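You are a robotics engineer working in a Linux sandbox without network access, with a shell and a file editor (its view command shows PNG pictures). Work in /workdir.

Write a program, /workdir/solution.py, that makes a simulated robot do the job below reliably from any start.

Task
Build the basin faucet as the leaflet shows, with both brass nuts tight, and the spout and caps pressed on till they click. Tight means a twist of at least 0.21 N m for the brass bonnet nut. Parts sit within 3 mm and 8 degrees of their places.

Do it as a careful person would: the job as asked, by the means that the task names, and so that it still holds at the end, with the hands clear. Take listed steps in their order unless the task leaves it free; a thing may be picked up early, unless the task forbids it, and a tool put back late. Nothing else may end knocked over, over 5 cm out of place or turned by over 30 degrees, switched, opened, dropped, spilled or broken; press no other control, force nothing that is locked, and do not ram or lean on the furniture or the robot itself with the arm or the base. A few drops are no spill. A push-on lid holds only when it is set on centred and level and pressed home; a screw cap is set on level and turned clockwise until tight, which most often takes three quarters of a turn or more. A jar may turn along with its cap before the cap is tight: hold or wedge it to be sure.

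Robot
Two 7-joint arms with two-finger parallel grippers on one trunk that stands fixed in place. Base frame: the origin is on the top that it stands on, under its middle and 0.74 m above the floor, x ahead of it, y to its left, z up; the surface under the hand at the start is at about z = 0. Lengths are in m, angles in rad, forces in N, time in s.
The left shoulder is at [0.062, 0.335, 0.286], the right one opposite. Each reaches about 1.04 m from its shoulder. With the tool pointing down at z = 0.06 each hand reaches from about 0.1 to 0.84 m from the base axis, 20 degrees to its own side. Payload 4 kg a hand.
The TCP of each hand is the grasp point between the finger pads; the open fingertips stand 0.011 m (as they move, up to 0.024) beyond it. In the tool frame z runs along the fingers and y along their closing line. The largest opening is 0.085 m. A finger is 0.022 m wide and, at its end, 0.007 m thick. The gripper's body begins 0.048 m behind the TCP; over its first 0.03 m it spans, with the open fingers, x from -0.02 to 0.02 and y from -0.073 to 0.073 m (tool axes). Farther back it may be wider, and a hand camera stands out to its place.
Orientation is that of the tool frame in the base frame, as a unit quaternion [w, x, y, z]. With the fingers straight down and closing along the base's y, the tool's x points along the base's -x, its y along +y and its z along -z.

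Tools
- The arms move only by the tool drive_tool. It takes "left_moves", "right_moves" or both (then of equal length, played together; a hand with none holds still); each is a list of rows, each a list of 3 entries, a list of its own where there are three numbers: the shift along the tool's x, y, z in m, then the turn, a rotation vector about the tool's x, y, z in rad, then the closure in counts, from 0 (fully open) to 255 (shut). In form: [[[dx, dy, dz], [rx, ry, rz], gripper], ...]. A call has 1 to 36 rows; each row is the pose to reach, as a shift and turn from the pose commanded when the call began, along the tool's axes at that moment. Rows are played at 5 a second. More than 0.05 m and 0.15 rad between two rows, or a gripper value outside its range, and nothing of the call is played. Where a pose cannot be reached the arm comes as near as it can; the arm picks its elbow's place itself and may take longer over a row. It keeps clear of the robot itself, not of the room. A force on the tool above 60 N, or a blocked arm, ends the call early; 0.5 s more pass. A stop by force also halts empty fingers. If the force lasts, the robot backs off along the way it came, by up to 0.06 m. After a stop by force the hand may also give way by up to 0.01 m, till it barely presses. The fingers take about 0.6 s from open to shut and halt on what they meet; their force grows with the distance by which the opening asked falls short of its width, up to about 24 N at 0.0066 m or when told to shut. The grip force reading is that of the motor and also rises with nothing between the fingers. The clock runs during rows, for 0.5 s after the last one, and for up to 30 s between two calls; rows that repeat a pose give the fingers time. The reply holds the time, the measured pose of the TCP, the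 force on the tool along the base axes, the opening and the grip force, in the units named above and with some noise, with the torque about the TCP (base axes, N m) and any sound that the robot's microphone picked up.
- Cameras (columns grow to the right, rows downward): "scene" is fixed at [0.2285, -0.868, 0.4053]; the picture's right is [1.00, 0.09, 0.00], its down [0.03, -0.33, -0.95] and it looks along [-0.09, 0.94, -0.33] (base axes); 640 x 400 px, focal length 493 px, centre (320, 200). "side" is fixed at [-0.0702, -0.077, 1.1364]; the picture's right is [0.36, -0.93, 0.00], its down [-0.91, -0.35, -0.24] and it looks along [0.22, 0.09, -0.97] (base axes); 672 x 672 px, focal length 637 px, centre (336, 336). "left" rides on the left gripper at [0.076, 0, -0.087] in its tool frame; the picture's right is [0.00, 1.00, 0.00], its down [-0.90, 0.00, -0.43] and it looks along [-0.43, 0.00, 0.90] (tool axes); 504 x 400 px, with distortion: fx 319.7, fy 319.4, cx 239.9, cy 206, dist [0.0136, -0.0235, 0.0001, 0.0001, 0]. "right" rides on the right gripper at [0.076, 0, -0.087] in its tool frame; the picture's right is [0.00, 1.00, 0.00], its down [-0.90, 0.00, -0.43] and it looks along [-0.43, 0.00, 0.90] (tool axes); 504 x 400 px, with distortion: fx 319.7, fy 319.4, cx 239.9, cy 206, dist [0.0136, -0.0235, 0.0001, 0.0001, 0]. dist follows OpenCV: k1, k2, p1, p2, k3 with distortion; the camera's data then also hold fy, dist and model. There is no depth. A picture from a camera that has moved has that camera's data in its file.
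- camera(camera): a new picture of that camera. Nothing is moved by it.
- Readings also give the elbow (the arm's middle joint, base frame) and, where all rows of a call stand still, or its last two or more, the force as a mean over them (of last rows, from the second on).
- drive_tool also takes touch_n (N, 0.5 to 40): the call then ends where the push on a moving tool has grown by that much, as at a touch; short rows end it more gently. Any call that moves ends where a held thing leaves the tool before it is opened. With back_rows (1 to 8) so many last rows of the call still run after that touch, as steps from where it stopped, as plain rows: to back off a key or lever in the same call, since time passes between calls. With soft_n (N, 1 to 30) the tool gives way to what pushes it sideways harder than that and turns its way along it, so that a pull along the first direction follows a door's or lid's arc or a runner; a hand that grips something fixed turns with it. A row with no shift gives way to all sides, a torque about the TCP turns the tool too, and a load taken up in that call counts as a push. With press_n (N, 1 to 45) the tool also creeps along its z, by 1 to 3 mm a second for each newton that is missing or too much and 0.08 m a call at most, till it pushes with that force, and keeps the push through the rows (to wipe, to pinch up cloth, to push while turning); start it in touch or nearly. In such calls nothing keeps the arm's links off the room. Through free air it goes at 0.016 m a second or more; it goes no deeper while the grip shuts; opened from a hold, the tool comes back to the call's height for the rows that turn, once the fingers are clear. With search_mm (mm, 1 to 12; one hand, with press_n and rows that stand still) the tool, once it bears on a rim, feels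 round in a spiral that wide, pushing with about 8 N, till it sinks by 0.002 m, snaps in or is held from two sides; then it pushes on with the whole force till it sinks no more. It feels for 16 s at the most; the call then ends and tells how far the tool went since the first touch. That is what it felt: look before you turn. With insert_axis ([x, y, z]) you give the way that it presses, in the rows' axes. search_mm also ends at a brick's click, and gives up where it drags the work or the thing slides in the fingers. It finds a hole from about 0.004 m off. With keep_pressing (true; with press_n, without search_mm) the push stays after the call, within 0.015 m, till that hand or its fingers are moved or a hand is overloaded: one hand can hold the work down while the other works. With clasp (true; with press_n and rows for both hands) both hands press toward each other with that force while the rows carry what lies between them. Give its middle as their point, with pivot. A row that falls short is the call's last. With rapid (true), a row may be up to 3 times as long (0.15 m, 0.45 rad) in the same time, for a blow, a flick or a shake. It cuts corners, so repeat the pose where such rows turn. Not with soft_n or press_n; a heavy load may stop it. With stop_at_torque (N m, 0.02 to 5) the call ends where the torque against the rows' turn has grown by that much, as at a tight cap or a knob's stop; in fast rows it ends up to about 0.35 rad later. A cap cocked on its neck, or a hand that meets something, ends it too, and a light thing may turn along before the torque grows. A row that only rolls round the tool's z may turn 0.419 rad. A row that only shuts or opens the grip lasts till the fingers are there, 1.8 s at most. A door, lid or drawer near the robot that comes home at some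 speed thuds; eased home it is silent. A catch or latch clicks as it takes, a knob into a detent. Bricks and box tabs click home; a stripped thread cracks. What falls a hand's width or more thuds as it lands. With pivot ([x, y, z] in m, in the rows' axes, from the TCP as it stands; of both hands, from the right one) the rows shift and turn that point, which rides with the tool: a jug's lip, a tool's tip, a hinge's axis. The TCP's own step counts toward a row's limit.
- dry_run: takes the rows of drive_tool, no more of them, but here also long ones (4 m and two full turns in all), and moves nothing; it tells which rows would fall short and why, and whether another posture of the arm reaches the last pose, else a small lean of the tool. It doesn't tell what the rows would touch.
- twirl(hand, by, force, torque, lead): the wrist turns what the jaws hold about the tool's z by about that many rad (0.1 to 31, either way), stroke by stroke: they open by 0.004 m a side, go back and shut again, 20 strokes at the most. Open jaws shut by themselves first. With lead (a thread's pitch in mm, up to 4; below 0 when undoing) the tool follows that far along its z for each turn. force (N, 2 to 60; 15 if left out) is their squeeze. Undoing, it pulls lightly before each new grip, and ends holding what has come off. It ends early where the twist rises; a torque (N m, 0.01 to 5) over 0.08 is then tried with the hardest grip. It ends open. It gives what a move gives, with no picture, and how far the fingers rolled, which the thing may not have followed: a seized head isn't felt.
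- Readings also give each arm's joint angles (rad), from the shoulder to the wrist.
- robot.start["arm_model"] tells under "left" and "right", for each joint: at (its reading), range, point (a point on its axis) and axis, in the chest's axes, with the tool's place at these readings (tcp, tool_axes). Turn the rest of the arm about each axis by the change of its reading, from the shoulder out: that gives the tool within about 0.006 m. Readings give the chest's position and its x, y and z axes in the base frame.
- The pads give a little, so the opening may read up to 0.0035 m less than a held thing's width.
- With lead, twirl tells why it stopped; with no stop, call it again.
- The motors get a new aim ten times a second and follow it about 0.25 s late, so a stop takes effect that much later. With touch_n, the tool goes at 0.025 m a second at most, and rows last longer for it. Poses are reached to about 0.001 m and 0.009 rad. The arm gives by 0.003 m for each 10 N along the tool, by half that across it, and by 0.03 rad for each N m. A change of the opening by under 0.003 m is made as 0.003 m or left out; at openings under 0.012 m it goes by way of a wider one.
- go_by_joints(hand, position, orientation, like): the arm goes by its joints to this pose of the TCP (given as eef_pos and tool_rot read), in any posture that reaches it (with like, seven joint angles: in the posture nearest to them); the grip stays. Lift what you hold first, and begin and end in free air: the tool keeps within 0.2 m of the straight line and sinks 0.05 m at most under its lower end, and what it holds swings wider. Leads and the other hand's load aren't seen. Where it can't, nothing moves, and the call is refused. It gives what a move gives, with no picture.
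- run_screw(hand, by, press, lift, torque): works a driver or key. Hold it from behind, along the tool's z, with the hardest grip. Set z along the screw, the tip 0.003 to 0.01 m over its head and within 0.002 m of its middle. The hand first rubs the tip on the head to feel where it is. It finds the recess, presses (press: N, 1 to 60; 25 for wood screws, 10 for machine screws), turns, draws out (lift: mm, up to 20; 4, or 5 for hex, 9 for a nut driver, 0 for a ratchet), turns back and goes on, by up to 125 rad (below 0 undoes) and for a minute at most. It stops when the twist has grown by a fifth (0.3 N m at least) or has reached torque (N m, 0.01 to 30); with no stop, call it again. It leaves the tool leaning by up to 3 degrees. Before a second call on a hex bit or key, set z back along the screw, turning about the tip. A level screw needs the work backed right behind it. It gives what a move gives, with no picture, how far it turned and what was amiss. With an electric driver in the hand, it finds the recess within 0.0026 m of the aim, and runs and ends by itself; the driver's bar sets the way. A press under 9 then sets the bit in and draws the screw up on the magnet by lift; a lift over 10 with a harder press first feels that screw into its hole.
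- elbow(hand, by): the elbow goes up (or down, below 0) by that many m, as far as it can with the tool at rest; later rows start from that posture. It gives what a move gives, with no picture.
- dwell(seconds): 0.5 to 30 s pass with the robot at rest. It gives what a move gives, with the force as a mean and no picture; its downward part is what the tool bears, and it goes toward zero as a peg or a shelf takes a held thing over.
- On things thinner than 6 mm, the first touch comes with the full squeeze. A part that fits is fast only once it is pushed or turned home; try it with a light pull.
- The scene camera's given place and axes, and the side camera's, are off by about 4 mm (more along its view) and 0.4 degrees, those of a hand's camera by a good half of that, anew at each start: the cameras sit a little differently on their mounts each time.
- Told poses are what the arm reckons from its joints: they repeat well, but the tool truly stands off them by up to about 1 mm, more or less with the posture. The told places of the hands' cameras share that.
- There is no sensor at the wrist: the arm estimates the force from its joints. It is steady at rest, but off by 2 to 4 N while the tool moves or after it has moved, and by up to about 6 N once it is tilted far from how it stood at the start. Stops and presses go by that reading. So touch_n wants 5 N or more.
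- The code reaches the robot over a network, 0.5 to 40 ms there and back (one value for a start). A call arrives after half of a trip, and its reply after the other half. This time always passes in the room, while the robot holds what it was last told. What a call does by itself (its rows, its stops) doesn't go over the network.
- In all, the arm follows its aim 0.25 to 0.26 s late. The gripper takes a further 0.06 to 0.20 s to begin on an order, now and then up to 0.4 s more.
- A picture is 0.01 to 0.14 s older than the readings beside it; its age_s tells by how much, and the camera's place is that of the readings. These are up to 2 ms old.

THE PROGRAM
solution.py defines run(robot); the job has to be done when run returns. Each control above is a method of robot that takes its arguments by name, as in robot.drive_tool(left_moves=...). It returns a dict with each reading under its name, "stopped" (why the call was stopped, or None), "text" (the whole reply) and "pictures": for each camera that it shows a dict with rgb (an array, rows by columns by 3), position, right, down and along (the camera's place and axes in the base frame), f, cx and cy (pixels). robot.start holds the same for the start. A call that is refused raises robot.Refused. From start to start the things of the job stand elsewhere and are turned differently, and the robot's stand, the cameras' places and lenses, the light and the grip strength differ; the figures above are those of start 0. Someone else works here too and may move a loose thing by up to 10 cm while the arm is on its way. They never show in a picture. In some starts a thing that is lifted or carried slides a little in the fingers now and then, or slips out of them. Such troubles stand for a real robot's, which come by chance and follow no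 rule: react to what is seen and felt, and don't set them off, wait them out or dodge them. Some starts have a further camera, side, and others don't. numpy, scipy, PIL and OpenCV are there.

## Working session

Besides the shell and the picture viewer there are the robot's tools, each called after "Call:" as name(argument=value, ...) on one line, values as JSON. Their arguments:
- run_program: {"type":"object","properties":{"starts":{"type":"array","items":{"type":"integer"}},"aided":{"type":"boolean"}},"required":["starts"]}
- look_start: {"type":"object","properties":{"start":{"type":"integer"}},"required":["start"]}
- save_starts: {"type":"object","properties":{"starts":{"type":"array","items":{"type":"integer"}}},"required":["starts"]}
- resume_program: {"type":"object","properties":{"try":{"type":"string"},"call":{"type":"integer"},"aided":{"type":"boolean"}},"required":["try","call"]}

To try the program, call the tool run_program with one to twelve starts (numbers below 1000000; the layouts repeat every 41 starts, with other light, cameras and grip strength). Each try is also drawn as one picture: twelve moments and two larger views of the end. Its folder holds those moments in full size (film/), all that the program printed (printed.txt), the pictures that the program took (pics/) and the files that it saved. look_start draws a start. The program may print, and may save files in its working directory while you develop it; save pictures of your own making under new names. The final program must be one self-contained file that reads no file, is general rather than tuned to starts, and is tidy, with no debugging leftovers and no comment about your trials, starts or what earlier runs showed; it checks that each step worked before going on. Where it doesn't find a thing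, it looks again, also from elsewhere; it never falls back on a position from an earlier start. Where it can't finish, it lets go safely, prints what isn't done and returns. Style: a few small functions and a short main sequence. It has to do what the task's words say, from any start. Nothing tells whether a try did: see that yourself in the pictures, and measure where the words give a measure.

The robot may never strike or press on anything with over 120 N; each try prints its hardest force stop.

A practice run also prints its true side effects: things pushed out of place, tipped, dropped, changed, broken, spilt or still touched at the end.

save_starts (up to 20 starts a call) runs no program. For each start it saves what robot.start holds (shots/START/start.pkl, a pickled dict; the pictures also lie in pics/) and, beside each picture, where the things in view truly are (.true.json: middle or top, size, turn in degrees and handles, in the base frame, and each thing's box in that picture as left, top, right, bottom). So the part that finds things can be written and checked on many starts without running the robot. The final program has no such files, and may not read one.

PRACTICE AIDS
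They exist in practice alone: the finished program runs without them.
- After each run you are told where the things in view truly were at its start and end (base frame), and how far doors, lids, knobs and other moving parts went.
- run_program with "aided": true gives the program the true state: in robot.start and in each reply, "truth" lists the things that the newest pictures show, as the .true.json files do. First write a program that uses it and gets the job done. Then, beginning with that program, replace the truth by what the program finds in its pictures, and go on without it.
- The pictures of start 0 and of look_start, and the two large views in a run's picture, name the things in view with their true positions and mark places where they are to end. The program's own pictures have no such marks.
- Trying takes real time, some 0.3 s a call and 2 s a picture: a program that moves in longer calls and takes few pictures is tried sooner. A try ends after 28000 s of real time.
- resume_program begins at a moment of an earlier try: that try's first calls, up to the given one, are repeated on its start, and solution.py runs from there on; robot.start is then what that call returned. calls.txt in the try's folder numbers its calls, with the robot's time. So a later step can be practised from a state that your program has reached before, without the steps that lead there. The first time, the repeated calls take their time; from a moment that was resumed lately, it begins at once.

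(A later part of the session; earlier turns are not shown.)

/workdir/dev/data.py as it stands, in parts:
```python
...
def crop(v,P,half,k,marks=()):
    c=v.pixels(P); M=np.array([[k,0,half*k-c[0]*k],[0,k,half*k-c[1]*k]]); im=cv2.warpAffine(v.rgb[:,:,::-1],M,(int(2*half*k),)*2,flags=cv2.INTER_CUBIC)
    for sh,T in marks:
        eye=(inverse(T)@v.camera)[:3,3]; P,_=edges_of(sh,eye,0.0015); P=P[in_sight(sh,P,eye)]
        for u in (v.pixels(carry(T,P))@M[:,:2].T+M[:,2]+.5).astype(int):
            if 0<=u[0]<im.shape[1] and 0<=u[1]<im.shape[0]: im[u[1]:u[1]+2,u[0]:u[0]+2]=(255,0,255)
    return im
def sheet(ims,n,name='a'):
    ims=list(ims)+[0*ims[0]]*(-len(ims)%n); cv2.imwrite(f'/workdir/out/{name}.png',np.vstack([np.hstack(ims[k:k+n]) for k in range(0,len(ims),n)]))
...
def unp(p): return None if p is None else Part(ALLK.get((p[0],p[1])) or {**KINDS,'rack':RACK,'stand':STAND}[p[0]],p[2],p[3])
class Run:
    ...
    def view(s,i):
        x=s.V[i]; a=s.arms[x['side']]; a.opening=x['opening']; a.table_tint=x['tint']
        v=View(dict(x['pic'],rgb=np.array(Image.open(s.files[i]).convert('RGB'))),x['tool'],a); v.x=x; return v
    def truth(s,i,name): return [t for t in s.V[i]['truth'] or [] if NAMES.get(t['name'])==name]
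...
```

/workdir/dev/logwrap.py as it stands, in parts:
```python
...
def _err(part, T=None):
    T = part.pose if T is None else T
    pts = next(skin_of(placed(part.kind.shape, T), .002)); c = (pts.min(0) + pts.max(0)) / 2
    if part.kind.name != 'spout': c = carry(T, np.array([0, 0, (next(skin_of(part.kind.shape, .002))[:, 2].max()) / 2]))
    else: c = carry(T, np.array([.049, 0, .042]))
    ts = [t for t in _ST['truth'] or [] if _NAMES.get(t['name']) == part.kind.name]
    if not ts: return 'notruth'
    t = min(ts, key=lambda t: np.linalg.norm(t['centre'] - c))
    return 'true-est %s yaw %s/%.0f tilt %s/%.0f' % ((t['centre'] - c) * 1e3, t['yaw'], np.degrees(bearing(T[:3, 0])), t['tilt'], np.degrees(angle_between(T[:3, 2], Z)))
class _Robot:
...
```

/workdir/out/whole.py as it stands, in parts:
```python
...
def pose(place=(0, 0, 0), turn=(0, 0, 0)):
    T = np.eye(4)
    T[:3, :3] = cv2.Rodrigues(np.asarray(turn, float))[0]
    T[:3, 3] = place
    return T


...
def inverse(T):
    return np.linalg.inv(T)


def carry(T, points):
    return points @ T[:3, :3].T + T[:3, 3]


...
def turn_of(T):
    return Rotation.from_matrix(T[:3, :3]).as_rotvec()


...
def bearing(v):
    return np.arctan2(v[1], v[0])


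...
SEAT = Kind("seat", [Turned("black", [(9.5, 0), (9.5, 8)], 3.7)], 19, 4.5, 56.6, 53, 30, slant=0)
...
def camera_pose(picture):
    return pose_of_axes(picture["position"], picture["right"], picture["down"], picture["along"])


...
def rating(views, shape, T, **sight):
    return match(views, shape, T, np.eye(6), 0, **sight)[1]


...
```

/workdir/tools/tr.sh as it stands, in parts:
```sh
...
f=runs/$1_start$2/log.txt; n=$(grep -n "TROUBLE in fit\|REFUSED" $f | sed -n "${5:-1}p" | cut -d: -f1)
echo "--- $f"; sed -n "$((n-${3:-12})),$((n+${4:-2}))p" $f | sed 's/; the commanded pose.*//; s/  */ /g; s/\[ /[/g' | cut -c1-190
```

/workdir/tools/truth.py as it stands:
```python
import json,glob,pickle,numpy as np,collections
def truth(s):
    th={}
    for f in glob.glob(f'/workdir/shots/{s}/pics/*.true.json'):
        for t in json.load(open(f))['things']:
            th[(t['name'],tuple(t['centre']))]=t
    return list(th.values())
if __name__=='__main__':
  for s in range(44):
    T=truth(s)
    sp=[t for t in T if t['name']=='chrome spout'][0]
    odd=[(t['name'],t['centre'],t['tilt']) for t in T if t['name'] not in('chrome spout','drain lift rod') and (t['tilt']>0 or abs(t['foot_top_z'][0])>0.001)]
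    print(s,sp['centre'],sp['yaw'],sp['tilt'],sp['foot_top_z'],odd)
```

```bash
cd /workdir && for s in 100 101 104 109 110; do echo == $s; grep -h "EXP\|TROUBLE in feel\|check=" runs/021_start$s/log.txt | sed 's/  */ /g; s/\[ /[/g; s/true-est//; s/yaw [^ ]* //' | cut -c1-150; done; sed -n '/ take/,/EXP 0 /p' runs/021_start101/log.txt | head -40 | sed 's/; the commanded pose.*//; s/  */ /g; s/\[ /[/g' | cut -c1-150
```

```text
== 100
 154 275.7 EXP 0 v 31 32 at [0.23 -0.13 -2.37] dF [-0.5 -0.1 4. ] o 15.1 120 tilt 1/0  [1.25 2.39 1.98] tilt 1/0
 166 285.9 EXP 0.6 v 33 34 at [1. 0.67 -2.45] dF [-1.3 -0.1 3.9] o 15.1 120 tilt 1/0  [1.11 2.26 1.99] tilt 1/0
 178 296.0 EXP 1.2 v 35 36 at [1.49 -0.18 -2.42] dF [-0.8 -0.9 4.3] o 15.1 120 tilt 2/0  [1.06 1.62 1.78] tilt 2/0
 190 306.0 EXP 2 v 37 38 at [2.18 0.36 -2.42] dF [-0.5 -0.4 4.5] o 15.1 120 tilt 1/0  [0.92 1.73 2.06] tilt 1/1
 202 316.4 EXP 3 v 39 40 at [2.57 0.03 -2.5 ] dF [0.3 -0.5 0.8] o 15.1 stopped in row 6 (ri 120 tilt 1/0  [0.88 1.3 1.88] tilt 1/0
 208 323.5 EXP trouble the seat slipped
== 101
 136 237.4 EXP 0 v 28 29 at [0.83 -0.5 0.14] dF [0.3 0.1 -0.2] o 16.4 0/0 tilt 6/0  [3.56 -1.01 1.78] tilt 6/0
 148 247.3 EXP 0.6 v 30 31 at [0.62 0.27 -0.26] dF [1.4 0.6 1.2] o 16.4 0/0 tilt 6/0  [2.84 -0.61 2.48] tilt 6/0
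 160 257.4 EXP 1.2 v 32 33 at [1.12 0.35 -0.45] dF [1.2 -1.3 0.8] o 16.4 0/0 tilt 6/0  [2.45 -0.41 1.98] tilt 6/0
 172 267.4 EXP 2 v 34 35 at [2.28 0.35 -1.52] dF [-0.7 0.4 4.4] o 16.4 0/0 tilt 6/0  [2.64 -0.5 1.79] tilt 6/0
 184 277.4 EXP 3 v 36 37 at [3.37 0.54 -1.48] dF [0. 0.9 4.4] o 16.4 /-0 tilt 5/0  [3.15 -0.67 1.7 ] tilt 5/0
 230 330.4 EXP final v 46 47 [0.13 0.34 -0.05]
 236 335.5 check= v48  [0.83 0.54 2.13] tilt 15/0 cpu 0.1
 239 337.7 EXP down v 49
 242 340.5 EXP down v 50
 285 390.6 EXP 0 v 57 58 at [0.21 -0.53 -0.35] dF [-0.4 0.8 0. ] o 15.5 0/0 tilt 1/0  [2.93 -1.29 2.41] tilt 1/0
 297 400.6 EXP -0.6 v 59 60 at [-0.31 0.58 -0.05] dF [1.1 0.2 0.7] o 15.5 0/0 tilt 1/0  [3.03 -0.54 1.7 ] tilt 1/0
 309 410.6 EXP -1.2 v 61 62 at [-0.28 -0.36 -0.15] dF [0.1 0.3 0.9] o 15.5 0/0 tilt 1/0  [2.54 -0.21 1.7 ] tilt 1/0
 321 420.7 EXP -2 v 63 64 at [-1.78 0.63 -0.37] dF [-0.1 0.8 2.2] o 15.5 0/0 tilt 1/0  [3.17 -0.38 2.55] tilt 1/0
 333 430.8 EXP -3 v 65 66 at [-2.22 -0.73 -0.57] dF [1.2 -0.7 1.5] o 15.5 0/0 tilt 1/0  [3.03 -0.34 2.33] tilt 1/0
 382 487.4 EXP final v 75 76 [-0.44 0.54 0.03]
 388 492.7 check= v77  [1.04 0.54 0.12] tilt 0/0 cpu 0.1
 391 495.7 EXP down v 78
 394 498.5 EXP down v 79
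== 104
 106 211.7 TROUBLE in feel_load the fingers don't hold the seat
== 109
 126 218.8 EXP 0 v 27 28 at [0.3 -0.07 -0.21] dF [-0.9 0.6 1.6] o 16.0 /45 tilt 3/0  [0.98 -1.35 0.76] tilt 3/0
 138 229.2 EXP 0.6 v 29 30 at [1.14 -0.31 -0.31] dF [-0.1 -0.1 0.8] o 16.0 /45 tilt 3/0  [1.43 -2.08 0.63] tilt 3/0
 150 239.5 EXP 1.2 v 31 32 at [1.07 0.61 -0.41] dF [-0.5 1.5 1.1] o 16.0 /45 tilt 3/0  [0.81 -1.39 1.53] tilt 3/0
 162 249.8 EXP 2 v 33 34 at [2. 0.22 -1.3 ] dF [-1. 0.5 2.8] o 16.0 /45 tilt 3/0  [0.88 -2.01 0.58] tilt 3/0
 174 260.1 EXP 3 v 35 36 at [2.79 -0.53 -2.01] dF [-0.8 0.4 3.7] o 16.0 /45 tilt 3/1  [0.74 -1.87 1.04] tilt 3/1
 225 320.5 EXP final v 45 46 [0.32 -0.2 -0.28]
 231 326.1 check= v47  [-0.59 -0.12 -0.05] tilt 0/0 cpu 0.1
 234 328.4 EXP down v 48
 237 331.4 EXP down v 49
 271 373.4 EXP 0 v 56 57 at [-0.06 -0.27 -0.54] dF [-0.3 0.2 0.8] o 16.0 /-0 tilt 2/0  [0.27 -1.61 0.52] tilt 2/0
 281 381.9 EXP -0.6 v 58 59 at [-0.37 -0.17 -0.04] dF [-0.2 0.3 -0.5] o 15.6 /-0 tilt 2/0  [0.1 -2.2 1.03] tilt 2/0
 293 392.3 EXP -1.2 v 60 61 at [-1.12 -0.31 -1.15] dF [0.7 -1.3 1.8] o 16.0 /-0 tilt 2/0  [0.19 -1.93 0.71] tilt 2/0
 305 402.7 EXP -2 v 62 63 at [-0.86 -0.22 -0.44] dF [0. -2.7 3.4] o 16.0 0/0 tilt 2/0  [0.38 -1.69 0.3 ] tilt 2/1
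 317 412.8 EXP -3 v 64 65 at [-2.91 0.19 -2.46] dF [-0.9 0. 2.6] o 16.0 /-0 tilt 2/0  [-0.26 -1.59 0.6 ] tilt 2/0
 368 471.5 EXP final v 74 75 [0.7 -0.45 0. ]
 374 476.9 check= v76  [0.41 -1.39 -0.09] tilt 0/0 cpu 0.1
 377 479.9 EXP down v 77
 380 482.7 EXP down v 78
== 110
 135 245.8 EXP 0 v 28 29 at [-0.11 0.46 -0.21] dF [-0.4 -0.1 0.4] o 15.1 -60 tilt 7/0  [3.85 -1.7 2.83] tilt 7/0
 147 256.1 EXP 0.6 v 30 31 at [0.41 -0.49 -0.56] dF [-0.2 0. 2.8] o 15.1 -60 tilt 7/0  [3.7 -1.87 2.48] tilt 7/0
 159 266.4 EXP 1.2 v 32 33 at [0.72 -0.42 -0.9 ] dF [-0.1 0.9 2.8] o 15.1 -60 tilt 7/0  [3.94 -1.75 2.26] tilt 7/0
 171 276.7 EXP 2 v 34 35 at [2.76 0.15 -1.74] dF [-0.6 0.2 4.1] o 15.1 -60 tilt 7/0  [3.43 -1.7 2.46] tilt 7/0
 180 284.1 EXP 3 v 36 37 at [3.25 -0.63 -1.8 ] dF [-1.4 0.2 3. ] o 15.1 -60 tilt 7/0  [3.93 -1.72 2.59] tilt 7/0
 199 310.7 EXP trouble the right hand stopped short
 93 162.6 take 
 93 162.6 choose_way= left slant 0 goal [304.16 -60.54 52.87] cpu 0.2
 94 191.9 . go_by l -> [214.8 -44.8 119. ] F [0.1 1.7 0.2] o 85.3 miss 0.4 dq 0.01
 95 193.0 . drive l 1 [-0. -0. 0.] -> [214.7 -44.9 118.9] F [0. 1.4 0.1] o 33.2 
 96 193.9 . drive l 2 [-0. -0. 0.] -> [214.7 -44.9 118.9] F [0. 1.4 0.1] o 33.2 
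 97 197.3 . drive l 14 [-0. -0. 0.] -> [215. -44.6 118.6] F [0.6 0.7 0. ] o 33.2 
 100 201.6 . drive l 14 [0. 0. 0.] -> [214.6 -45. 118.6] F [0.3 0.9 -0.2] o 33.2 
 102 202.6 sighted seat [214.75 -44.75 1. ] 0.91
 102 202.6 review= v22 v23 [214.75 -44.75 1. ] true-est [1.25 0.75 -1. ] yaw -134.0/0 tilt 0/0 cpu 0.1
 102 202.6 grasp 
 103 203.7 . drive l 2 [0.18 -0.09 54. ] -> [214.6 -45.1 64.2] F [-0.7 1.2 0.4] o 33.2 
 104 205.8 . drive l 8 [0. -0. 35.] {'touch_n': 8} -> [215. -44.9 29.5] F [-1.1 1.3 -0.3] o 33.2 
 105 206.7 . drive l 1 [0. -0. 0.] -> [215.1 -44.9 29.5] F [-0.3 2. -0.4] o 16.4 
 106 207.6 . drive l 2 [0. -0. 0.] -> [215. -44.8 29.4] F [-0.3 2. -0.5] o 16.4 
 108 208.6 feel_load= v24 [-0.22 0.21 28.83] [1.7 -0.13] true-est [3.11 -0.5 1.21] yaw -133.0/-0 tilt 6/2 cpu 0.0
 109 210.2 . drive l 5 [0. -0. -40.] -> [215. -45. 70.] F [-0.8 1.7 -0.2] o 16.4 
 109 210.2 line_up 
 110 211.6 . go_by l -> [304.3 -60.3 130.7] F [-0.9 1.1 -0.6] o 16.4 miss 0.7 dq 0.03
 111 215.0 . drive l 14 [0. 0. 0.] -> [304.1 -60.3 130.7] F [-0.9 1.1 -0.8] o 16.4 
 114 219.3 . drive l 14 [0. 0. 0.] -> [303.7 -60.5 130. ] F [-0.7 1. 0.4] o 16.4 
 116 220.3 as_seen= v25 v26 [-0.39 0.33 -0.08] 0.01 cpu 0.1
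 117 221.8 . drive l 4 [-1.64 0.13 38.05] -> [303.4 -59.5 92. ] F [-0.2 1.2 0.2] o 16.4 
 119 222.8 feel_load= v27 [-0.22 0.21 28.83] [1.7 -0.13] true-est [3. -0.69 1.51] yaw -132.0/0 tilt 6/0 cpu 0.1
 120 223.9 . drive l 2 [-0.16 0.01 5.5 ] -> [303.6 -59.5 86.3] F [-0.5 0.7 0.5] o 16.4 
 121 224.8 . drive l 2 [0.07 0.24 0. ] -> [303.6 -59.6 86.5] F [-0.6 0.7 0.5] o 16.4 
 122 225.7 . drive l 2 [0.02 0.18 0. ] -> [303.6 -59.6 86.5] F [-0.6 0.7 0.5] o 16.4 
 123 226.6 . drive l 2 [0.02 0.18 0. ] -> [303.1 -60.6 86.5] F [-0.8 1.7 0.1] o 16.4 
 124 227.5 . drive l 2 [-0.26 -0.67 -0.01] -> [303.3 -59.6 86.4] F [-0.9 2.4 -0.8] o 16.4 
 125 228.4 . drive l 2 [0.19 0.01 0.01] -> [303.3 -59.6 86.4] F [-1. 2.4 -0.8] o 16.4 
 126 229.1 . drive l 1 [-0.03 0.06 -0. ] -> [303.3 -59.6 86.4] F [-0.9 2.4 -0.8] o 16.4 
 127 230.0 . drive l 2 [0.19 0.01 0.01] -> [303.3 -59.6 86.4] F [-0.9 2.4 -0.7] o 16.4 
 128 230.9 . drive l 2 [0.19 0.01 0.01] -> [303.3 -59.6 86.4] F [-1. 2.3 -0.8] o 16.4 
 129 231.8 . drive l 2 [0.19 0.01 0.01] -> [303.3 -59.6 86.4] F [-0.9 2.3 -0.8] o 16.4 
 130 232.7 . drive l 2 [0.19 0.01 0.01] -> [303.7 -59.9 86.3] F [-0.9 1.1 -1.1] o 16.4 
 131 233.6 . drive l 2 [-0.21 0.07 -0.01] -> [303.7 -60. 86.6] F [-0.9 1.1 -1.1] o 16.4 
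 134 236.4 . drive l 6 [-0.15 0.01 5.1 ] {'touch_n': 6} -> [304.4 -60. 81.3] F [-0.7 1.1 -1.3] o 16.4 
 136 237.4 EXP 0 v 28 29 at [0.83 -0.5 0.14] dF [0.3 0.1 -0.2] o 16.4 0/0 tilt 6/0 true-est [3.56 -1.01 1.78] yaw -132.0/0 tilt 6/0
 198 291.4 take 
 198 291.4 choose_way= left slant 0 goal [304.16 -60.54 52.87] cpu 0.3
 199 294.1 . go_by l -> [413.6 -107.3 118.9] F [-1.1 0.7 0.5] o 31.3 miss 0.7 dq 0.01
```

```bash
cd /workdir && tail -n +$(grep -n "EXP 3" runs/021_start100/log.txt | head -1 | cut -d: -f1) runs/021_start100/log.txt | sed 's/  */ /g; s/\[ /[/g' | cut -c1-250 | head -12; tail -n +$(grep -n "EXP 3" runs/021_start110/log.txt | head -1 | cut -d: -f1) runs/021_start110/log.txt | sed 's/  */ /g; s/\[ /[/g' | cut -c1-170 | tail -9; grep -A8 "review=" runs/021_start104/log.txt | head -8| sed 's/  */ /g; s/\[ /[/g' | cut -c1-170;  grep  "review=\|as_seen\|feel_load" runs/021_start100/log.txt | head -8| sed 's/  */ /g; s/\[ /[/g' | cut -c1-170; cd dev; cat > s8.py <<'E'
from data import *
ims=[]
for name,ii in (('021_start100',[27,30,31,32]),('021_start101',[24,27,28,29]),('021_start104',[-1]),('021_start110',[24,28,29])):
    R=Run(name)
    for i in ii:
        v=R.view(i); x=v.x; p=unp(x['load']); T=v.tool@p.pose
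        ims.append(crop(v,carry(T,.004*Z),48,4.5,[(SEAT.shape,T)])); print(name,i,x['stack'][-1:],rating([v],SEAT.shape,T,held=True),v.opening)
sheet(ims,4)
E
python s8.py
```

```text
 202 316.4 EXP 3 v 39 40 at [2.57 0.03 -2.5 ] dF [0.3 -0.5 0.8] o 15.1 stopped in row 6 (ri 120 tilt 1/0 true-est [0.88 1.3 1.88] yaw 166.0/120 tilt 1/0
 203 317.4 . drive r 2 [0.15 -0.03 -5. ] -> [306.1 241.6 84.9] F [0.8 0.3 1. ] o 15.1 
 203 317.4 put_away 
 204 318.3 . drive r 2 [0.17 -0.03 -5.67] -> [306.3 241.5 91.1] F [0.4 -0.1 0.3] o 15.1 
 206 319.3 feel_load= v41 [-0.34 -0.09 25.27] [1.68 -0.03] true-est [0.89 2.18 2.29] yaw 166.0/120 tilt 1/0 cpu 0.1
 206 319.3 set_down 
 207 320.6 . drive r 2 [0.92 -0.17 -29.99] -> [306.2 241.6 121.2] F [-0.2 0. 0.2] o 15.1 
 208 323.5 . go_by r -> [361. -32.6 51.2] F [-0.8 0. 1.4] o 0.0 miss 8.7 dq 0.03 STOP: stopped (right hand): the held thing left the tool; the commanded pose is now the measured one
 208 323.5 TROUBLE in set_down the seat slipped
 208 323.5 TROUBLE in put_away the seat slipped
 208 323.5 EXP trouble the seat slipped
 208 323.5 END
 194 300.0 choose_way= right slant 0 goal [303.81 -60.51 52.48] cpu 0.3
 195 302.5 . go_by r -> [610. 55.2 531.8] F [-0.3 -0.2 0.5] o 84.8 miss 0.6 dq 0.01
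 196 304.9 . go_by r -> [363.3 217.4 118.5] F [0. -1.7 0.9] o 84.8 miss 0.7 dq 0.01
 197 306.3 . drive r 1 [0. 0. 0.] -> [363.5 217.5 118.4] F [-0.2 -1.7 0.9] o 32.4 
 198 307.2 . drive r 2 [0. 0. 0.] -> [363.5 217.5 118.4] F [-0.2 -1.8 0.9] o 32.4 
 199 310.7 . drive r 14 [0. 0. 0.] -> [372.6 265.8 82. ] F [0.1 -0.5 -7.7] o 32.4 STOP: stopped in row 14 (right hand): the arm was blocked (hand on the other arm); the c
 199 310.7 TROUBLE in take the right hand stopped short
 199 310.7 EXP trouble the right hand stopped short
 199 310.7 END
 100 205.6 review= v22 v23 [367.12 360.64 1.19] true-est [-0.12 -0.64 -1.19] yaw -67.0/0 tilt 0/0 cpu 0.1
 100 205.6 grasp 
 101 206.7 . drive l 2 [0.5 -0.61 53.81] -> [367.4 360.8 64.7] F [-1.2 0.7 1.1] o 33.1 
 102 208.6 . drive l 7 [0. 0. 35.] {'touch_n': 8} -> [366.6 360.5 29.7] F [-0.4 -1.3 -0.3] o 33.1 
 103 209.8 . drive l 1 [0. 0. 0.] -> [367.4 360.3 31.7] F [-0.8 -2.1 4.2] o 0.0 
 104 210.7 . drive l 2 [0. 0. 0.] -> [367.4 360.3 31.6] F [-0.7 -2.1 4.3] o 0.0 
 106 211.7 TROUBLE in feel_load the fingers don't hold the seat
 106 211.7 TROUBLE in grasp the fingers don't hold the seat
 99 204.6 review= v22 [198.17 338.63 0. ] true-est [0.83 0.37 0. ] yaw 52.0/0 tilt 0/0 cpu 0.0
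 105 210.9 feel_load= v23 [6.43 -0.09 26.45] [-17.97 -0.37] true-est [0.96 0.14 1. ] yaw 51.0/0 tilt 4/2 cpu 0.1
 110 222.1 feel_load= v24 [6.43 -0.09 26.45] [-17.97 -0.37] true-est [0.62 0.91 0.53] yaw 156.0/105 tilt 5/0 cpu 0.1
 125 243.2 review= v25 v26 [359.18 -40.64 0.05] true-est [0.82 0.64 -0.05] yaw 156.0/105 tilt 0/0 cpu 0.1
 131 249.5 feel_load= v27 [-0.25 -0.02 27.1 ] [-0.03 -0.14] true-est [1.35 1.49 1.89] yaw 154.0/106 tilt 1/0 cpu 0.0
 139 262.8 as_seen= v28 v29 [1.03 -0.24 -0.41] -0.23 cpu 0.2
 142 265.4 feel_load= v30 [-0.34 -0.09 25.27] [1.68 -0.03] true-est [0.86 1.79 2.1 ] yaw 167.0/120 tilt 1/2 cpu 0.1
 206 319.3 feel_load= v41 [-0.34 -0.09 25.27] [1.68 -0.03] true-est [0.89 2.18 2.29] yaw 166.0/120 tilt 1/0 cpu 0.1
021_start100 27 ['grasp'] [0.094 0.817 0.   ] 0.0157
021_start100 30 ['line_up'] [0.086 0.842 0.   ] 0.0151
021_start100 31 [] [0.279 0.763 0.   ] 0.0151
021_start100 32 [] [0.276 0.765 0.   ] 0.0151
021_start101 24 ['grasp'] [0.275 1.    0.   ] 0.0164
021_start101 27 ['line_up'] [0.23  0.993 0.   ] 0.0164
021_start101 28 [] [0.272 0.99  0.   ] 0.0164
021_start101 29 [] [0.222 0.984 0.   ] 0.0164
021_start104 -1 ['grasp'] [0. 0. 0.] 0.0
021_start110 24 ['grasp'] [0.032 0.742 0.   ] 0.0151
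021_start110 28 [] [0.177 0.918 0.   ] 0.0151
021_start110 29 [] [0.161 0.92  0.   ] 0.0151
```

View /workdir/out/a.png

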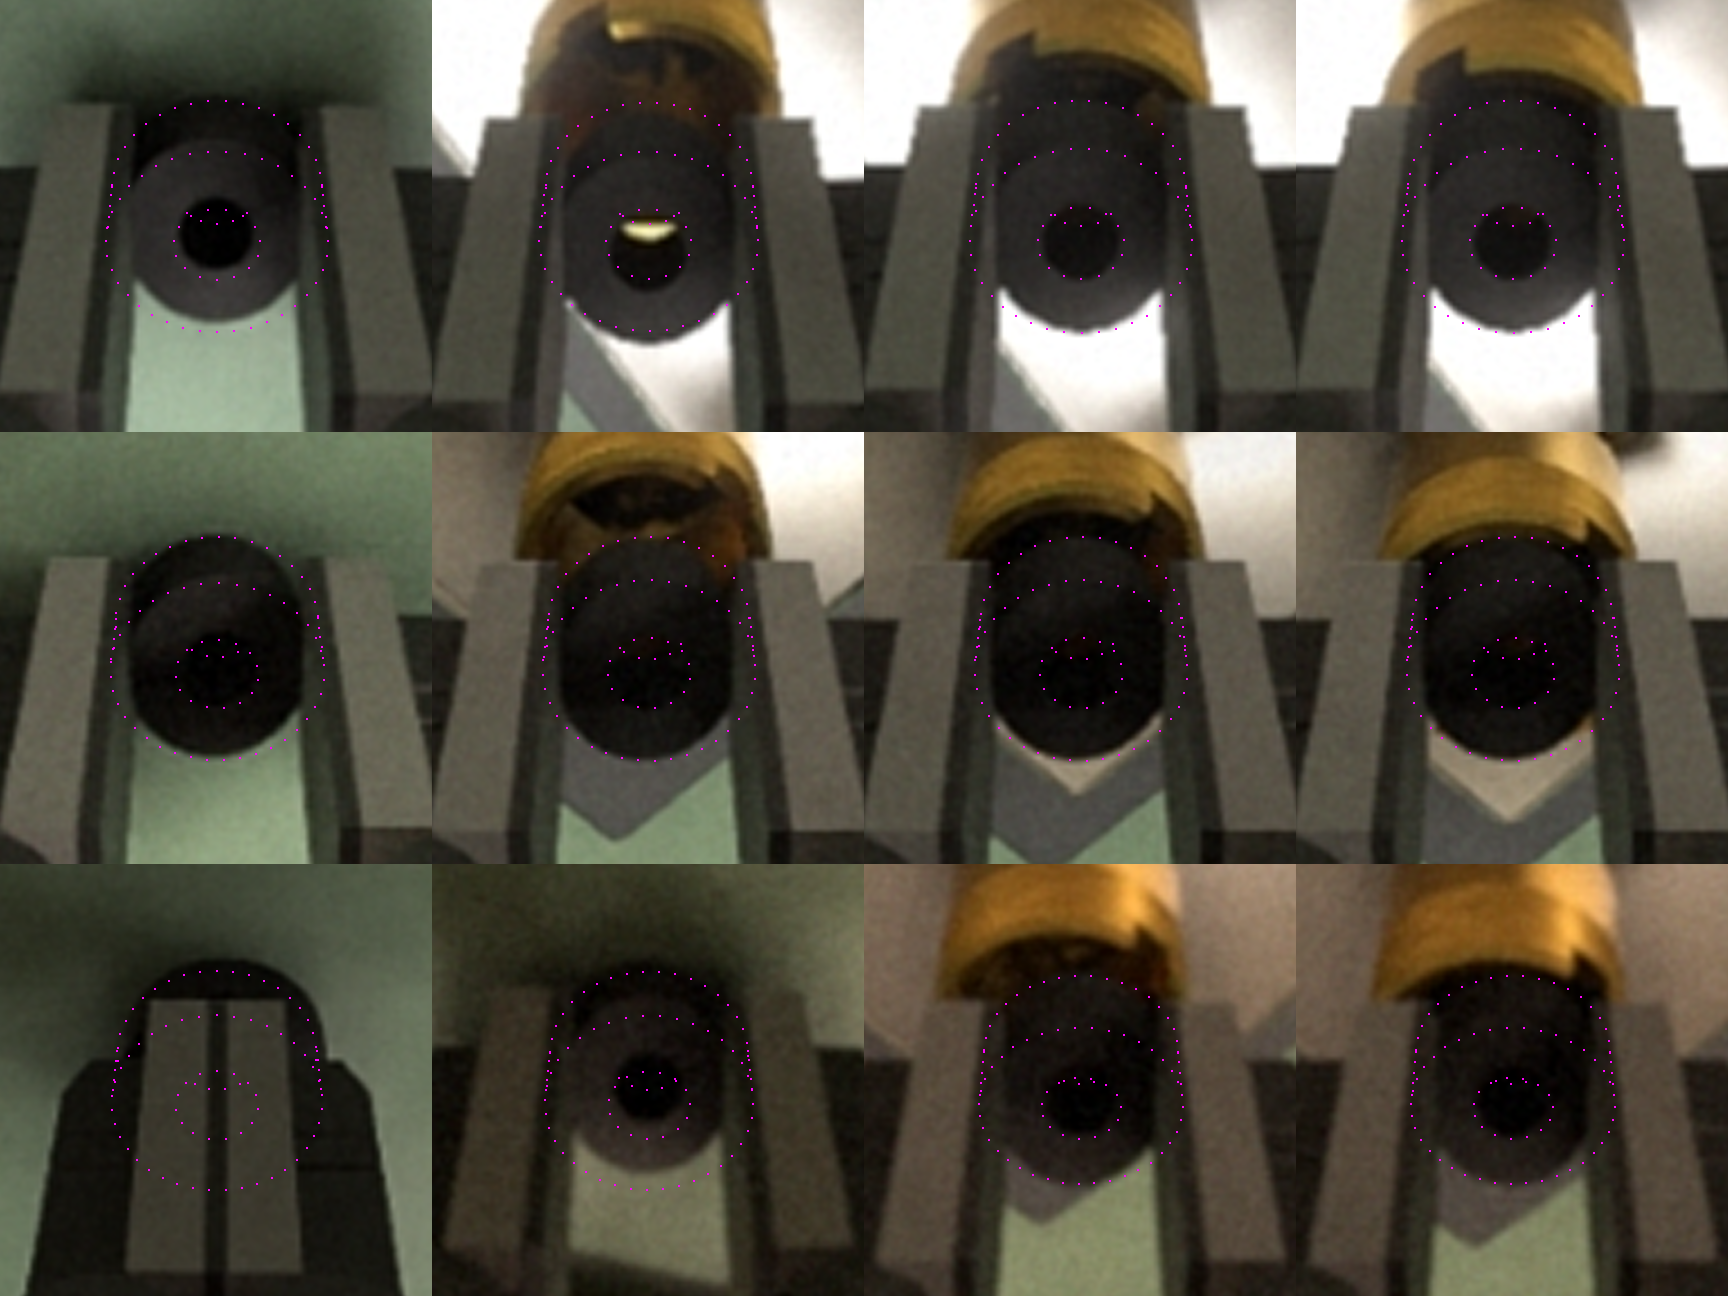

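```bash
cd /workdir/dev && cat > s9.py <<'E'
from data import *
for run in sys.argv[1:]:
  for d in sorted(glob.glob(f'/workdir/runs/{run}_start*')):
    R=Run(os.path.basename(d)); out=[]
    for i,x in enumerate(R.V):
        if x['stack'][-1:]==['grasp'] and x['load'] and x['load'][0]=='seat' and x['opening']>.005 and x['tool'][2,2]<-.99:
            near=lambda k:min(R.truth(k,'seat'),key=lambda t:np.linalg.norm(t['centre']-x['tool'][:3,3]))
            a,b=near(i-1),near(i); dv=x['tool'][:3,:3].T@(np.array(b['centre'])-a['centre'])*1e3; e=carry(inverse(x['tool']),np.array(a['centre']))*1e3
            out.append('o%.1f at(%.1f %.1f) d(%.1f %.1f %.0f) t%d y%3.0f s%s'%(x['opening']*1e3,*e[:2],*dv,b['tilt'],(a['yaw']-np.degrees(bearing(x['tool'][:3,0])))%360,np.rint(np.array(b['size'])*1e3).astype(int)))
    print(d[-3:],' | '.join(out))
E
python s9.py 019 021; cat ../runs/020_start101/log.txt | cut -c1-100
```

```text
100 o18.4 at(1.8 0.2) d(0.0 0.0 0) t0 y337 s[19 19  8] | o18.4 at(2.0 -1.0) d(-1.0 0.3 -1) t3 y 63 s[19 19  8]
101 o18.9 at(3.0 -2.2) d(0.0 1.4 -2) t6 y271 s[19 19  8] | o18.5 at(4.0 -1.6) d(0.0 0.0 0) t0 y355 s[19 19  8]
102 o18.3 at(-1.5 -1.4) d(-0.5 0.9 0) t0 y174 s[19 19  8] | o18.3 at(-2.0 -1.1) d(0.0 0.0 -1) t1 y352 s[19 19  8]
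103 o18.3 at(-2.8 -1.4) d(-0.0 1.0 -1) t2 y100 s[19 19  8]
104 o18.3 at(2.9 2.1) d(-0.0 -1.0 -1) t7 y293 s[19 19  8] | o18.0 at(4.2 1.0) d(0.0 0.0 0) t1 y105 s[19 19  8]
105 o18.4 at(-0.7 -0.2) d(1.2 0.7 0) t0 y189 s[19 19  8] | o18.0 at(0.1 -0.1) d(0.0 0.0 -1) t0 y103 s[19 19  8]
106 o18.5 at(-0.2 0.1) d(0.0 0.0 0) t0 y 55 s[19 19  8] | o18.5 at(-0.3 0.2) d(-0.0 0.0 -1) t1 y219 s[19 19  8]
107 o18.5 at(2.2 -0.3) d(0.0 0.0 -1) t2 y339 s[19 19  8] | o18.1 at(1.8 -0.8) d(0.0 0.0 0) t0 y 15 s[19 19  8]
108 o18.5 at(-1.9 1.8) d(-1.2 -0.7 -0) t1 y294 s[19 19  8] | o18.5 at(-3.2 1.6) d(0.0 -0.0 -1) t4 y355 s[19 19  8]
109 o18.3 at(3.3 -0.8) d(-1.0 1.0 -1) t2 y276 s[19 19  8] | o18.3 at(3.9 -0.2) d(0.7 0.7 -1) t2 y  7 s[19 19  8]
110 o18.4 at(2.6 -3.1) d(0.3 1.4 -3) t6 y188 s[19 19  8] | o18.0 at(3.8 -1.7) d(0.3 1.0 -1) t0 y191 s[19 19  8]
111 o18.5 at(-2.5 0.1) d(-0.0 -0.0 -1) t3 y  8 s[19 19  8] | o18.5 at(-1.8 -0.2) d(0.0 0.0 0) t0 y167 s[19 19  8]
100 o15.7 at(1.8 -0.1) d(-0.0 0.0 -1) t1 y111 s[19 19  8]
101 o16.4 at(1.7 -2.3) d(0.7 0.7 -2) t6 y271 s[19 19  8] | o16.0 at(2.9 -0.8) d(0.0 0.0 0) t1 y355 s[19 19  8] | o15.5 at(3.3 -1.2) d(-0.0 -0.0 -1) t1 y259 s[19 19  8] | o15.5 at(3.3 -1.9) d(-0.4 1.4 -1) t0 y256 s[19 19  8]
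104 
109 o16.0 at(2.8 -0.6) d(-1.0 1.0 -1) t3 y276 s[19 19  8] | o16.0 at(2.7 -0.8) d(-0.3 1.0 -1) t3 y 37 s[19 19  8] | o16.0 at(1.3 0.0) d(0.0 -0.0 -1) t2 y279 s[19 19  8] | o15.6 at(2.4 -0.5) d(0.0 1.0 -1) t1 y282 s[19 19  8]
110 o15.1 at(3.4 -0.3) d(0.0 0.0 0) t1 y126 s[19 19  8]
4.5 18.7 | [ 0.2 -0.2  0. ] t 0 o18.9 | [ -0.3   1.  -30.1] t 0 o18.9
4.5 18.3 | [-0.2  0.3  0.5] t 0 o18.5 | [-0.7 -0.1  1.1] t 0 o18.5
4.5 17.2 | [ 0.3 -0.2 -0.1] t 0 o18.1 | [0.9 0.2 0.1] t 0 o18.1
4.5 14 | [0.2 0.6 0.6] t 0 o16.8 | [-0.1  0.3  1.4] t 0 o16.8
4.5 0 | [0.  0.8 1.1] t 0 o15.5 | [0.  0.5 1. ] t 0 o15.5
3.2 18.7 | [-0.1  0.4  0.5] t 0 o18.9 | [ -0.2   0.7 -30. ] t 0 o18.9
3.2 18.3 | [ 0.1 -0.4  1.1] t 4 o18.5 | [0.1 0.  0.7] t 4 o18.5
3.2 17.2 | [ 0.   0.6 -0.2] t 1 o16.0 | [ 1.  -0.3  0.2] t 1 o16.0
3.2 14 | [ 0.  -0.1  1.2] t 0 o16.8 | [ 0.5 -0.1  1.4] t 0 o16.8
3.2 0 | [0.4 0.  1.4] t 0 o15.5 | [0.3 0.9 0.8] t 0 o15.5
1.8 18.7 | [0.1 0.7 0.2] t 0 o18.9 | [ -0.2   0.5 -30.1] t 0 o18.9
1.8 18.3 | [0.  0.1 1.1] t 3 o18.5 | [-0.1  0.7  1. ] t 3 o18.5
1.8 17.2 | [0.1 0.2 0.1] t 0 o18.1 | [-0.1 -0.1  0. ] t 0 o18.1
1.8 14 | [0.  0.6 1.3] t 1 o16.8 | [0.  0.1 0.8] t 1 o16.8
1.8 0 | [-0.3  0.   0.4] t 0 o15.5 | [0.  0.  0.7] t 0 o15.5
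```

```bash
cd /workdir/dev && cat > s10.py <<'E'
from data import *
R=Run('021_start101'); C=[c for c in R.D['calls'] if not isinstance(c[2],str)]
for i in (22,23,24,25,26,27,28,29):
    x=R.V[i]; r=C[x['call']-2][2]; s=x['side']; T=pose(r[s+'_eef_pos'],Rotation.from_quat(np.roll(r[s+'_tool_rot'],-1)).as_rotvec())
    t=min(R.truth(i,'seat'),key=lambda t:np.linalg.norm(t['centre']-T[:3,3]))
    print(i,C[x['call']-2][0],T[:3,3]*1e3,(x['tool']-T)[:3,3]*1e3,np.degrees(turn_of(inverse(T)@x['tool'])),'z',np.degrees(T[:2,2]),t['centre'],t['foot_top_z'],t['tilt'],r[s+'_tool_rot'])
print(x['pic']['position'],x['pic']['right'])
E
python s10.py
```

```text
22 dwell [214.9 -44.7 118.6] [-0.383  0.865 -0.018] [-0.086  0.031 -0.067] z [ 0.194 -0.168] [0.216, -0.044, 0.004] [0.0, 0.008] 0 [0.001, -0.383, 0.924, -0.002]
23 dwell [214.7 -44.9 118.6] [-2.02   0.419 -0.038] [ 0.03   0.017 -0.038] z [-0.212  0.088] [0.216, -0.044, 0.004] [0.0, 0.008] 0 [0.0, 0.923, -0.385, -0.002]
24 dwell [215.1 -44.9  29.5] [-2.02   0.478  0.131] [ 0.031  0.052 -0.064] z [-0. -0.] [0.216, -0.045, 0.006] [0.001, 0.011] 6 [0.0, 0.924, -0.382, 0.0]
25 dwell [304.1 -60.1 130.6] [-0.51   0.86  -0.136] [-0.011  0.003 -0.068] z [ 1.164 -1.004] [0.304, -0.061, 0.107] [0.102, 0.113] 7 [0.006, -0.385, 0.923, -0.012]
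26 dwell [303.7 -60.4 130. ] [-1.92   0.77  -0.433] [ 0.022  0.032 -0.052] z [ 1.248 -0.883] [0.305, -0.061, 0.107] [0.101, 0.112] 6 [0.003, 0.925, -0.379, 0.013]
27 dwell [303.4 -59.5  92.5] [-1.749  0.658 -0.182] [ 0.024  0.069 -0.023] z [ 1.248 -0.883] [0.305, -0.06, 0.069] [0.064, 0.075] 6 [0.003, 0.925, -0.379, 0.013]
28 dwell [303.7 -60.   86.5] [-1.597  0.675 -0.244] [ 0.02   0.04  -0.035] z [ 1.248 -0.883] [0.305, -0.06, 0.063] [0.058, 0.068] 6 [0.003, 0.925, -0.379, 0.013]
29 dwell [304.4 -60.   81.5] [-2.298  0.468 -0.447] [ 0.015  0.043 -0.033] z [ 1.248 -0.883] [0.306, -0.061, 0.058] [0.053, 0.064] 6 [0.003, 0.925, -0.379, 0.013]
[ 0.355 -0.112  0.172] [-0.701 -0.713 -0.005]
```

```bash
cd /workdir/dev && cat > s11.py <<'E'
from data import *
np.set_printoptions(precision=2)
for name in ('021_start101','021_start110'):
  R=Run(name); C=[c for c in R.D['calls'] if not isinstance(c[2],str)]; M={'left':[],'right':[]}
  for i,x in enumerate(R.V):
    r=C[x['call']-2][2]; s=x['side']; T=pose(r[s+'_eef_pos'],Rotation.from_quat(np.roll(r[s+'_tool_rot'],-1)).as_rotvec())
    m=inverse(T)@camera_pose(x['pic']); M[s].append([*m[:3,3]*1e3,*np.degrees(turn_of(inverse(R.D['told'][s])@m))])
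    if name[-3:]=='101' and (i<6 or 21<i<30): print(i,s,list(x['pic']['position']),list(x['pic']['right']),np.array(M[s][-1]))
  for s in M: print(s,'start',R.D['told'][s][:3,3]*1e3,'mean',np.mean(M[s],0),'sd',np.std(M[s],0))
print(x['pic'].keys())
E
python s11.py; cat ../runs/021_start101/pics/*_left.json | head -c 700
```

```text
0 left [np.float64(0.3774), np.float64(0.2706), np.float64(0.5201)] [np.float64(-0.1367), np.float64(-0.9381), np.float64(-0.3184)] [ 74.62  -0.36 -88.79   0.05  -0.     0.02]
1 left [np.float64(0.4486), np.float64(0.2705), np.float64(0.5199)] [np.float64(-0.0016), np.float64(-0.9014), np.float64(-0.4331)] [ 75.58  -0.51 -89.24   0.04  -0.03  -0.05]
2 left [np.float64(0.5694), np.float64(0.22), np.float64(0.5199)] [np.float64(0.0232), np.float64(-0.9937), np.float64(-0.1096)] [ 75.93  -0.01 -89.05   0.04   0.06  -0.03]
3 left [np.float64(0.5694), np.float64(0.0498), np.float64(0.5199)] [np.float64(-0.0137), np.float64(-0.9993), np.float64(0.0348)] [ 76.29   0.17 -89.11  -0.    -0.03  -0.08]
4 left [np.float64(0.5283), np.float64(0.1705), np.float64(0.5196)] [np.float64(-0.0077), np.float64(-0.9985), np.float64(-0.0543)] [ 75.24   0.06 -88.8   -0.01  -0.05  -0.01]
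5 left [np.float64(0.3775), np.float64(0.1), np.float64(0.5195)] [np.float64(0.0029), np.float64(-1.0), np.float64(0.002)] [ 74.93   0.06 -88.81   0.03  -0.03   0.05]
22 left [np.float64(0.1602), np.float64(-0.0981), np.float64(0.2075)] [np.float64(-0.7083), np.float64(0.7059), np.float64(-0.0031)] [ 76.41   0.56 -88.93   0.03   0.11  -0.02]
23 left [np.float64(0.2671), np.float64(-0.0991), np.float64(0.2072)] [np.float64(-0.7101), np.float64(-0.7041), np.float64(0.0009)] [ 75.06   1.04 -88.88   0.02  -0.01  -0.05]
24 left [np.float64(0.2675), np.float64(-0.0985), np.float64(0.1186)] [np.float64(-0.7053), np.float64(-0.7089), np.float64(-0.0007)] [ 74.95   0.95 -89.1    0.05  -0.    -0.07]
25 left [np.float64(0.2479), np.float64(-0.1124), np.float64(0.2192)] [np.float64(-0.7112), np.float64(0.7025), np.float64(-0.0267)] [ 76.54   0.76 -88.79   0.     0.04  -0.06]
26 left [np.float64(0.3546), np.float64(-0.112), np.float64(0.2205)] [np.float64(-0.7009), np.float64(-0.7132), np.float64(-0.0048)] [ 74.83   0.66 -88.56   0.03   0.    -0.06]
27 left [np.float64(0.3544), np.float64(-0.1112), np.float64(0.1833)] [np.float64(-0.7013), np.float64(-0.7129), np.float64(-0.0048)] [ 74.98   0.66 -88.86   0.07  -0.01  -0.03]
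28 left [np.float64(0.3549), np.float64(-0.1117), np.float64(0.1772)] [np.float64(-0.7012), np.float64(-0.713), np.float64(-0.0047)] [ 75.12   0.52 -88.76   0.04  -0.    -0.04]
29 left [np.float64(0.3549), np.float64(-0.1119), np.float64(0.172)] [np.float64(-0.7012), np.float64(-0.713), np.float64(-0.0047)] [ 74.76   1.16 -88.57   0.04   0.    -0.04]
left start [ 76.8  -0.1 -88.9] mean [ 75.14   0.54 -88.79   0.03   0.02  -0.04] sd [0.6  0.39 0.15 0.03 0.04 0.05]
right start [ 76.   -0.5 -87. ] mean [ 75.43   0.19 -87.18  -0.02   0.01   0.02] sd [0.36 0.29 0.17 0.04 0.04 0.03]
left start [ 76.5   -0.25 -88.5 ] mean [ 75.29   0.39 -88.51  -0.15   0.06   0.05] sd [0.5  0.45 0.2  0.06 0.06 0.03]
right start [ 76.1  -0.6 -87.2] mean [ 75.49   0.28 -87.11  -0.09  -0.05  -0.01] sd [0.33 0.3  0.18 0.06 0.03 0.05]
dict_keys(['position', 'right', 'down', 'along', 'f', 'cx', 'cy', 'fy', 'dist', 'model', 'age_s'])
{"position": [0.3786, -0.0618, 0.464], "right": [-0.0, 1.0, -0.0001], "down": [0.9026, 0.0001, 0.4305], "along": [0.4305, -0.0001, -0.9026], "f": 319.7, "cx": 239.9, "cy": 206.0, "fy": 319.4, "dist": [0.0136, -0.0235, 0.0001, 0.0001, 0], "model": "radial", "age_s": 0.043}{"position": [0.3774, 0.2706, 0.5201], "right": [-0.1367, -0.9381, -0.3184], "down": [-0.9218, 0.0028, 0.3875], "along": [-0.3626, 0.3464, -0.8652], "f": 319.7, "cx": 239.9, "cy": 206.0, "fy": 319.4, "dist": [0.0136, -0.0235, 0.0001, 0.0001, 0], "model": "radial", "age_s": 0.026}{"position": [0.4486, 0.2705, 0.5199], "right": [-0.0016, -0.9014, -0.4331], "down": [-1.0, 0.0011, 0.0016], "along": [-0.0011, 0.4331, -0.9014], "f
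```

```bash
cd /workdir/dev && cat > s12.py <<'E'
from data import *
np.set_printoptions(precision=2)
for name in ('021_start101','021_start110','021_start109'):
  R=Run(name); C=[c for c in R.D['calls'] if not isinstance(c[2],str)]
  for side in ('left','right'):
    rows=[]
    for i,x in enumerate(R.V):
        r=C[x['call']-2][2]; s=x['side']
        if s!=side: continue
        T=pose(r[s+'_eef_pos'],Rotation.from_quat(np.roll(r[s+'_tool_rot'],-1)).as_rotvec()); rows.append((i,T,camera_pose(x['pic']),np.array(r[s+'_joint angles']),np.array(r[s+'_force'])))
    b=np.concatenate([(c-T)[:3,3] for _,T,c,*_ in rows])*1e3
    for nm,f in (('const',lambda T:np.zeros((3,0))),('+world',lambda T:np.eye(3)),('+lin',lambda T:np.kron(np.r_[1,T[:3,3]],np.eye(3)))):
        A=np.vstack([np.hstack([T[:3,:3],f(T)]) for _,T,*_ in rows]); p=np.linalg.lstsq(A,b,rcond=None)[0]; res=(b-A@p).reshape(-1,3)
        print(name[-3:],side,len(rows),nm,p[:6],res.std(0))
    if name[-3:]=='101' and side=='left':
        for (i,T,c,q,F) in rows[7:34]: print(i,(T[:3,3]*1e3).round(0),((c-T)[:3,3]-T[:3,:3]@[.076,0,-.0888])*1e3,F)
E
python s12.py
```

```text
101 left 69 const [ 75.14   0.54 -88.79] [0.39 0.42 0.24]
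101 left 69 +world [ 75.72  -0.04 -87.09  -1.11  -0.08   1.67] [0.14 0.16 0.14]
101 left 69 +lin [ 75.74  -0.05 -86.88  -1.22  -0.2    2.04] [0.14 0.15 0.13]
18 [ 304. -142.  180.] [-1.45 -0.33 -0.  ] [-0.4  1.4  1.2]
19 [ 304. -141.  180.] [-1.05 -0.29 -0.12] [-0.1  0.4  0.5]
20 [ 304. -141.  180.] [-1.02  0.16  0.12] [-1.9  1.1 -0.8]
21 [ 305. -141.  180.] [-1.37  0.15 -0.28] [-1.7  0.9 -0.2]
22 [215. -45. 119.] [-0.69  0.11  0.12] [0.6 0.6 0. ]
23 [215. -45. 119.] [-1.4  -0.06  0.08] [ 0.3  0.9 -0.2]
24 [215. -45.  30.] [-1.41  0.07  0.3 ] [-0.3  2.1 -0.5]
25 [304. -60. 131.] [-0.92  0.15 -0.03] [-0.9  1.2 -0.9]
26 [304. -60. 130.] [-1.29  0.34 -0.27] [-0.6  1.1  0.3]
27 [303. -60.  92.] [-1.19  0.24  0.03] [-0.2  1.1  0.3]
28 [304. -60.  86.] [-0.99  0.24 -0.07] [-0.9  1.1 -1.1]
29 [304. -60.  82.] [-1.69  0.04 -0.27] [-0.6  1.2 -1.3]
30 [304. -60.  87.] [-1.09  0.04  0.03] [-1.4  0.4 -0.6]
31 [304. -60.  82.] [-1.29  0.04 -0.37] [0.  1.  0.6]
32 [304. -60.  87.] [-1.19 -0.06 -0.07] [-1.4  0.9  0.3]
33 [304. -61.  82.] [-1.19  0.24 -0.07] [-0.2 -0.4  1.1]
34 [304. -61.  86.] [-1.   -0.06 -0.07] [-1.2  1.7 -1. ]
35 [305. -62.  83.] [-1.1   0.24  0.03] [-1.9  2.1  3.4]
36 [305. -62.  87.] [-1.16  0.48  0.11] [-0.3  1.  -0.5]
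37 [306. -62.  83.] [-1.17  0.14  0.02] [-0.3  1.9  3.9]
38 [306. -62.  94.] [-1.27  0.17 -0.19] [-0.1  0.3 -0.2]
39 [215. -45.  55.] [-1.12  0.2   0.01] [-0.8  1.  -0.1]
40 [ 413. -107.  119.] [-1.01  0.36  0.11] [-0.8  0.4 -0.5]
41 [ 412. -107.  118.] [-1.33  0.35 -0.1 ] [-1.8  1.8  0.2]
42 [ 413. -107.   30.] [-1.13  0.15 -0.2 ] [-0.9  1.9  1.6]
43 [305. -61. 132.] [-1.09  0.15 -0.  ] [-1.3  1.2 -0.5]
44 [304. -61. 133.] [-1.32 -0.03 -0.14] [0.  2.1 0. ]
101 right 11 const [ 75.43   0.19 -87.18] [0.21 0.24 0.13]
101 right 11 +world [ 75.66  -0.05 -87.01  -0.42  -0.38   0.12] [0.16 0.11 0.1 ]
101 right 11 +lin [ 75.78  -0.09 -86.32   0.21  -0.39   1.12] [0.12 0.06 0.07]
110 left 29 const [ 75.29   0.39 -88.51] [0.36 0.35 0.27]
110 left 29 +world [ 75.66  -0.02 -87.1   -0.84  -0.26   1.4 ] [0.14 0.16 0.14]
110 left 29 +lin [ 75.64  -0.02 -87.15  -0.79  -0.17   1.17] [0.14 0.15 0.12]
110 right 11 const [ 75.49   0.28 -87.11] [0.2  0.25 0.16]
110 right 11 +world [ 75.7    0.02 -87.21  -0.28  -0.44  -0.13] [0.17 0.11 0.14]
110 right 11 +lin [ 75.65   0.07 -87.33  -0.65  -0.43   0.02] [0.13 0.11 0.1 ]
109 left 69 const [ 75.44   0.66 -88.78] [0.39 0.46 0.21]
109 left 69 +world [ 75.67   0.03 -86.86  -1.01   0.25   1.91] [0.16 0.17 0.16]
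109 left 69 +lin [ 75.66   0.05 -86.9   -0.95  -0.02   1.82] [0.16 0.17 0.16]
109 right 10 const [ 75.3   -0.03 -87.24] [0.36 0.19 0.15]
109 right 10 +world [ 75.76  -0.19 -86.94  -0.66  -0.26   0.17] [0.15 0.16 0.12]
109 right 10 +lin [ 75.68  -0.17 -86.5    0.2    0.62   0.95] [0.09 0.11 0.11]
```

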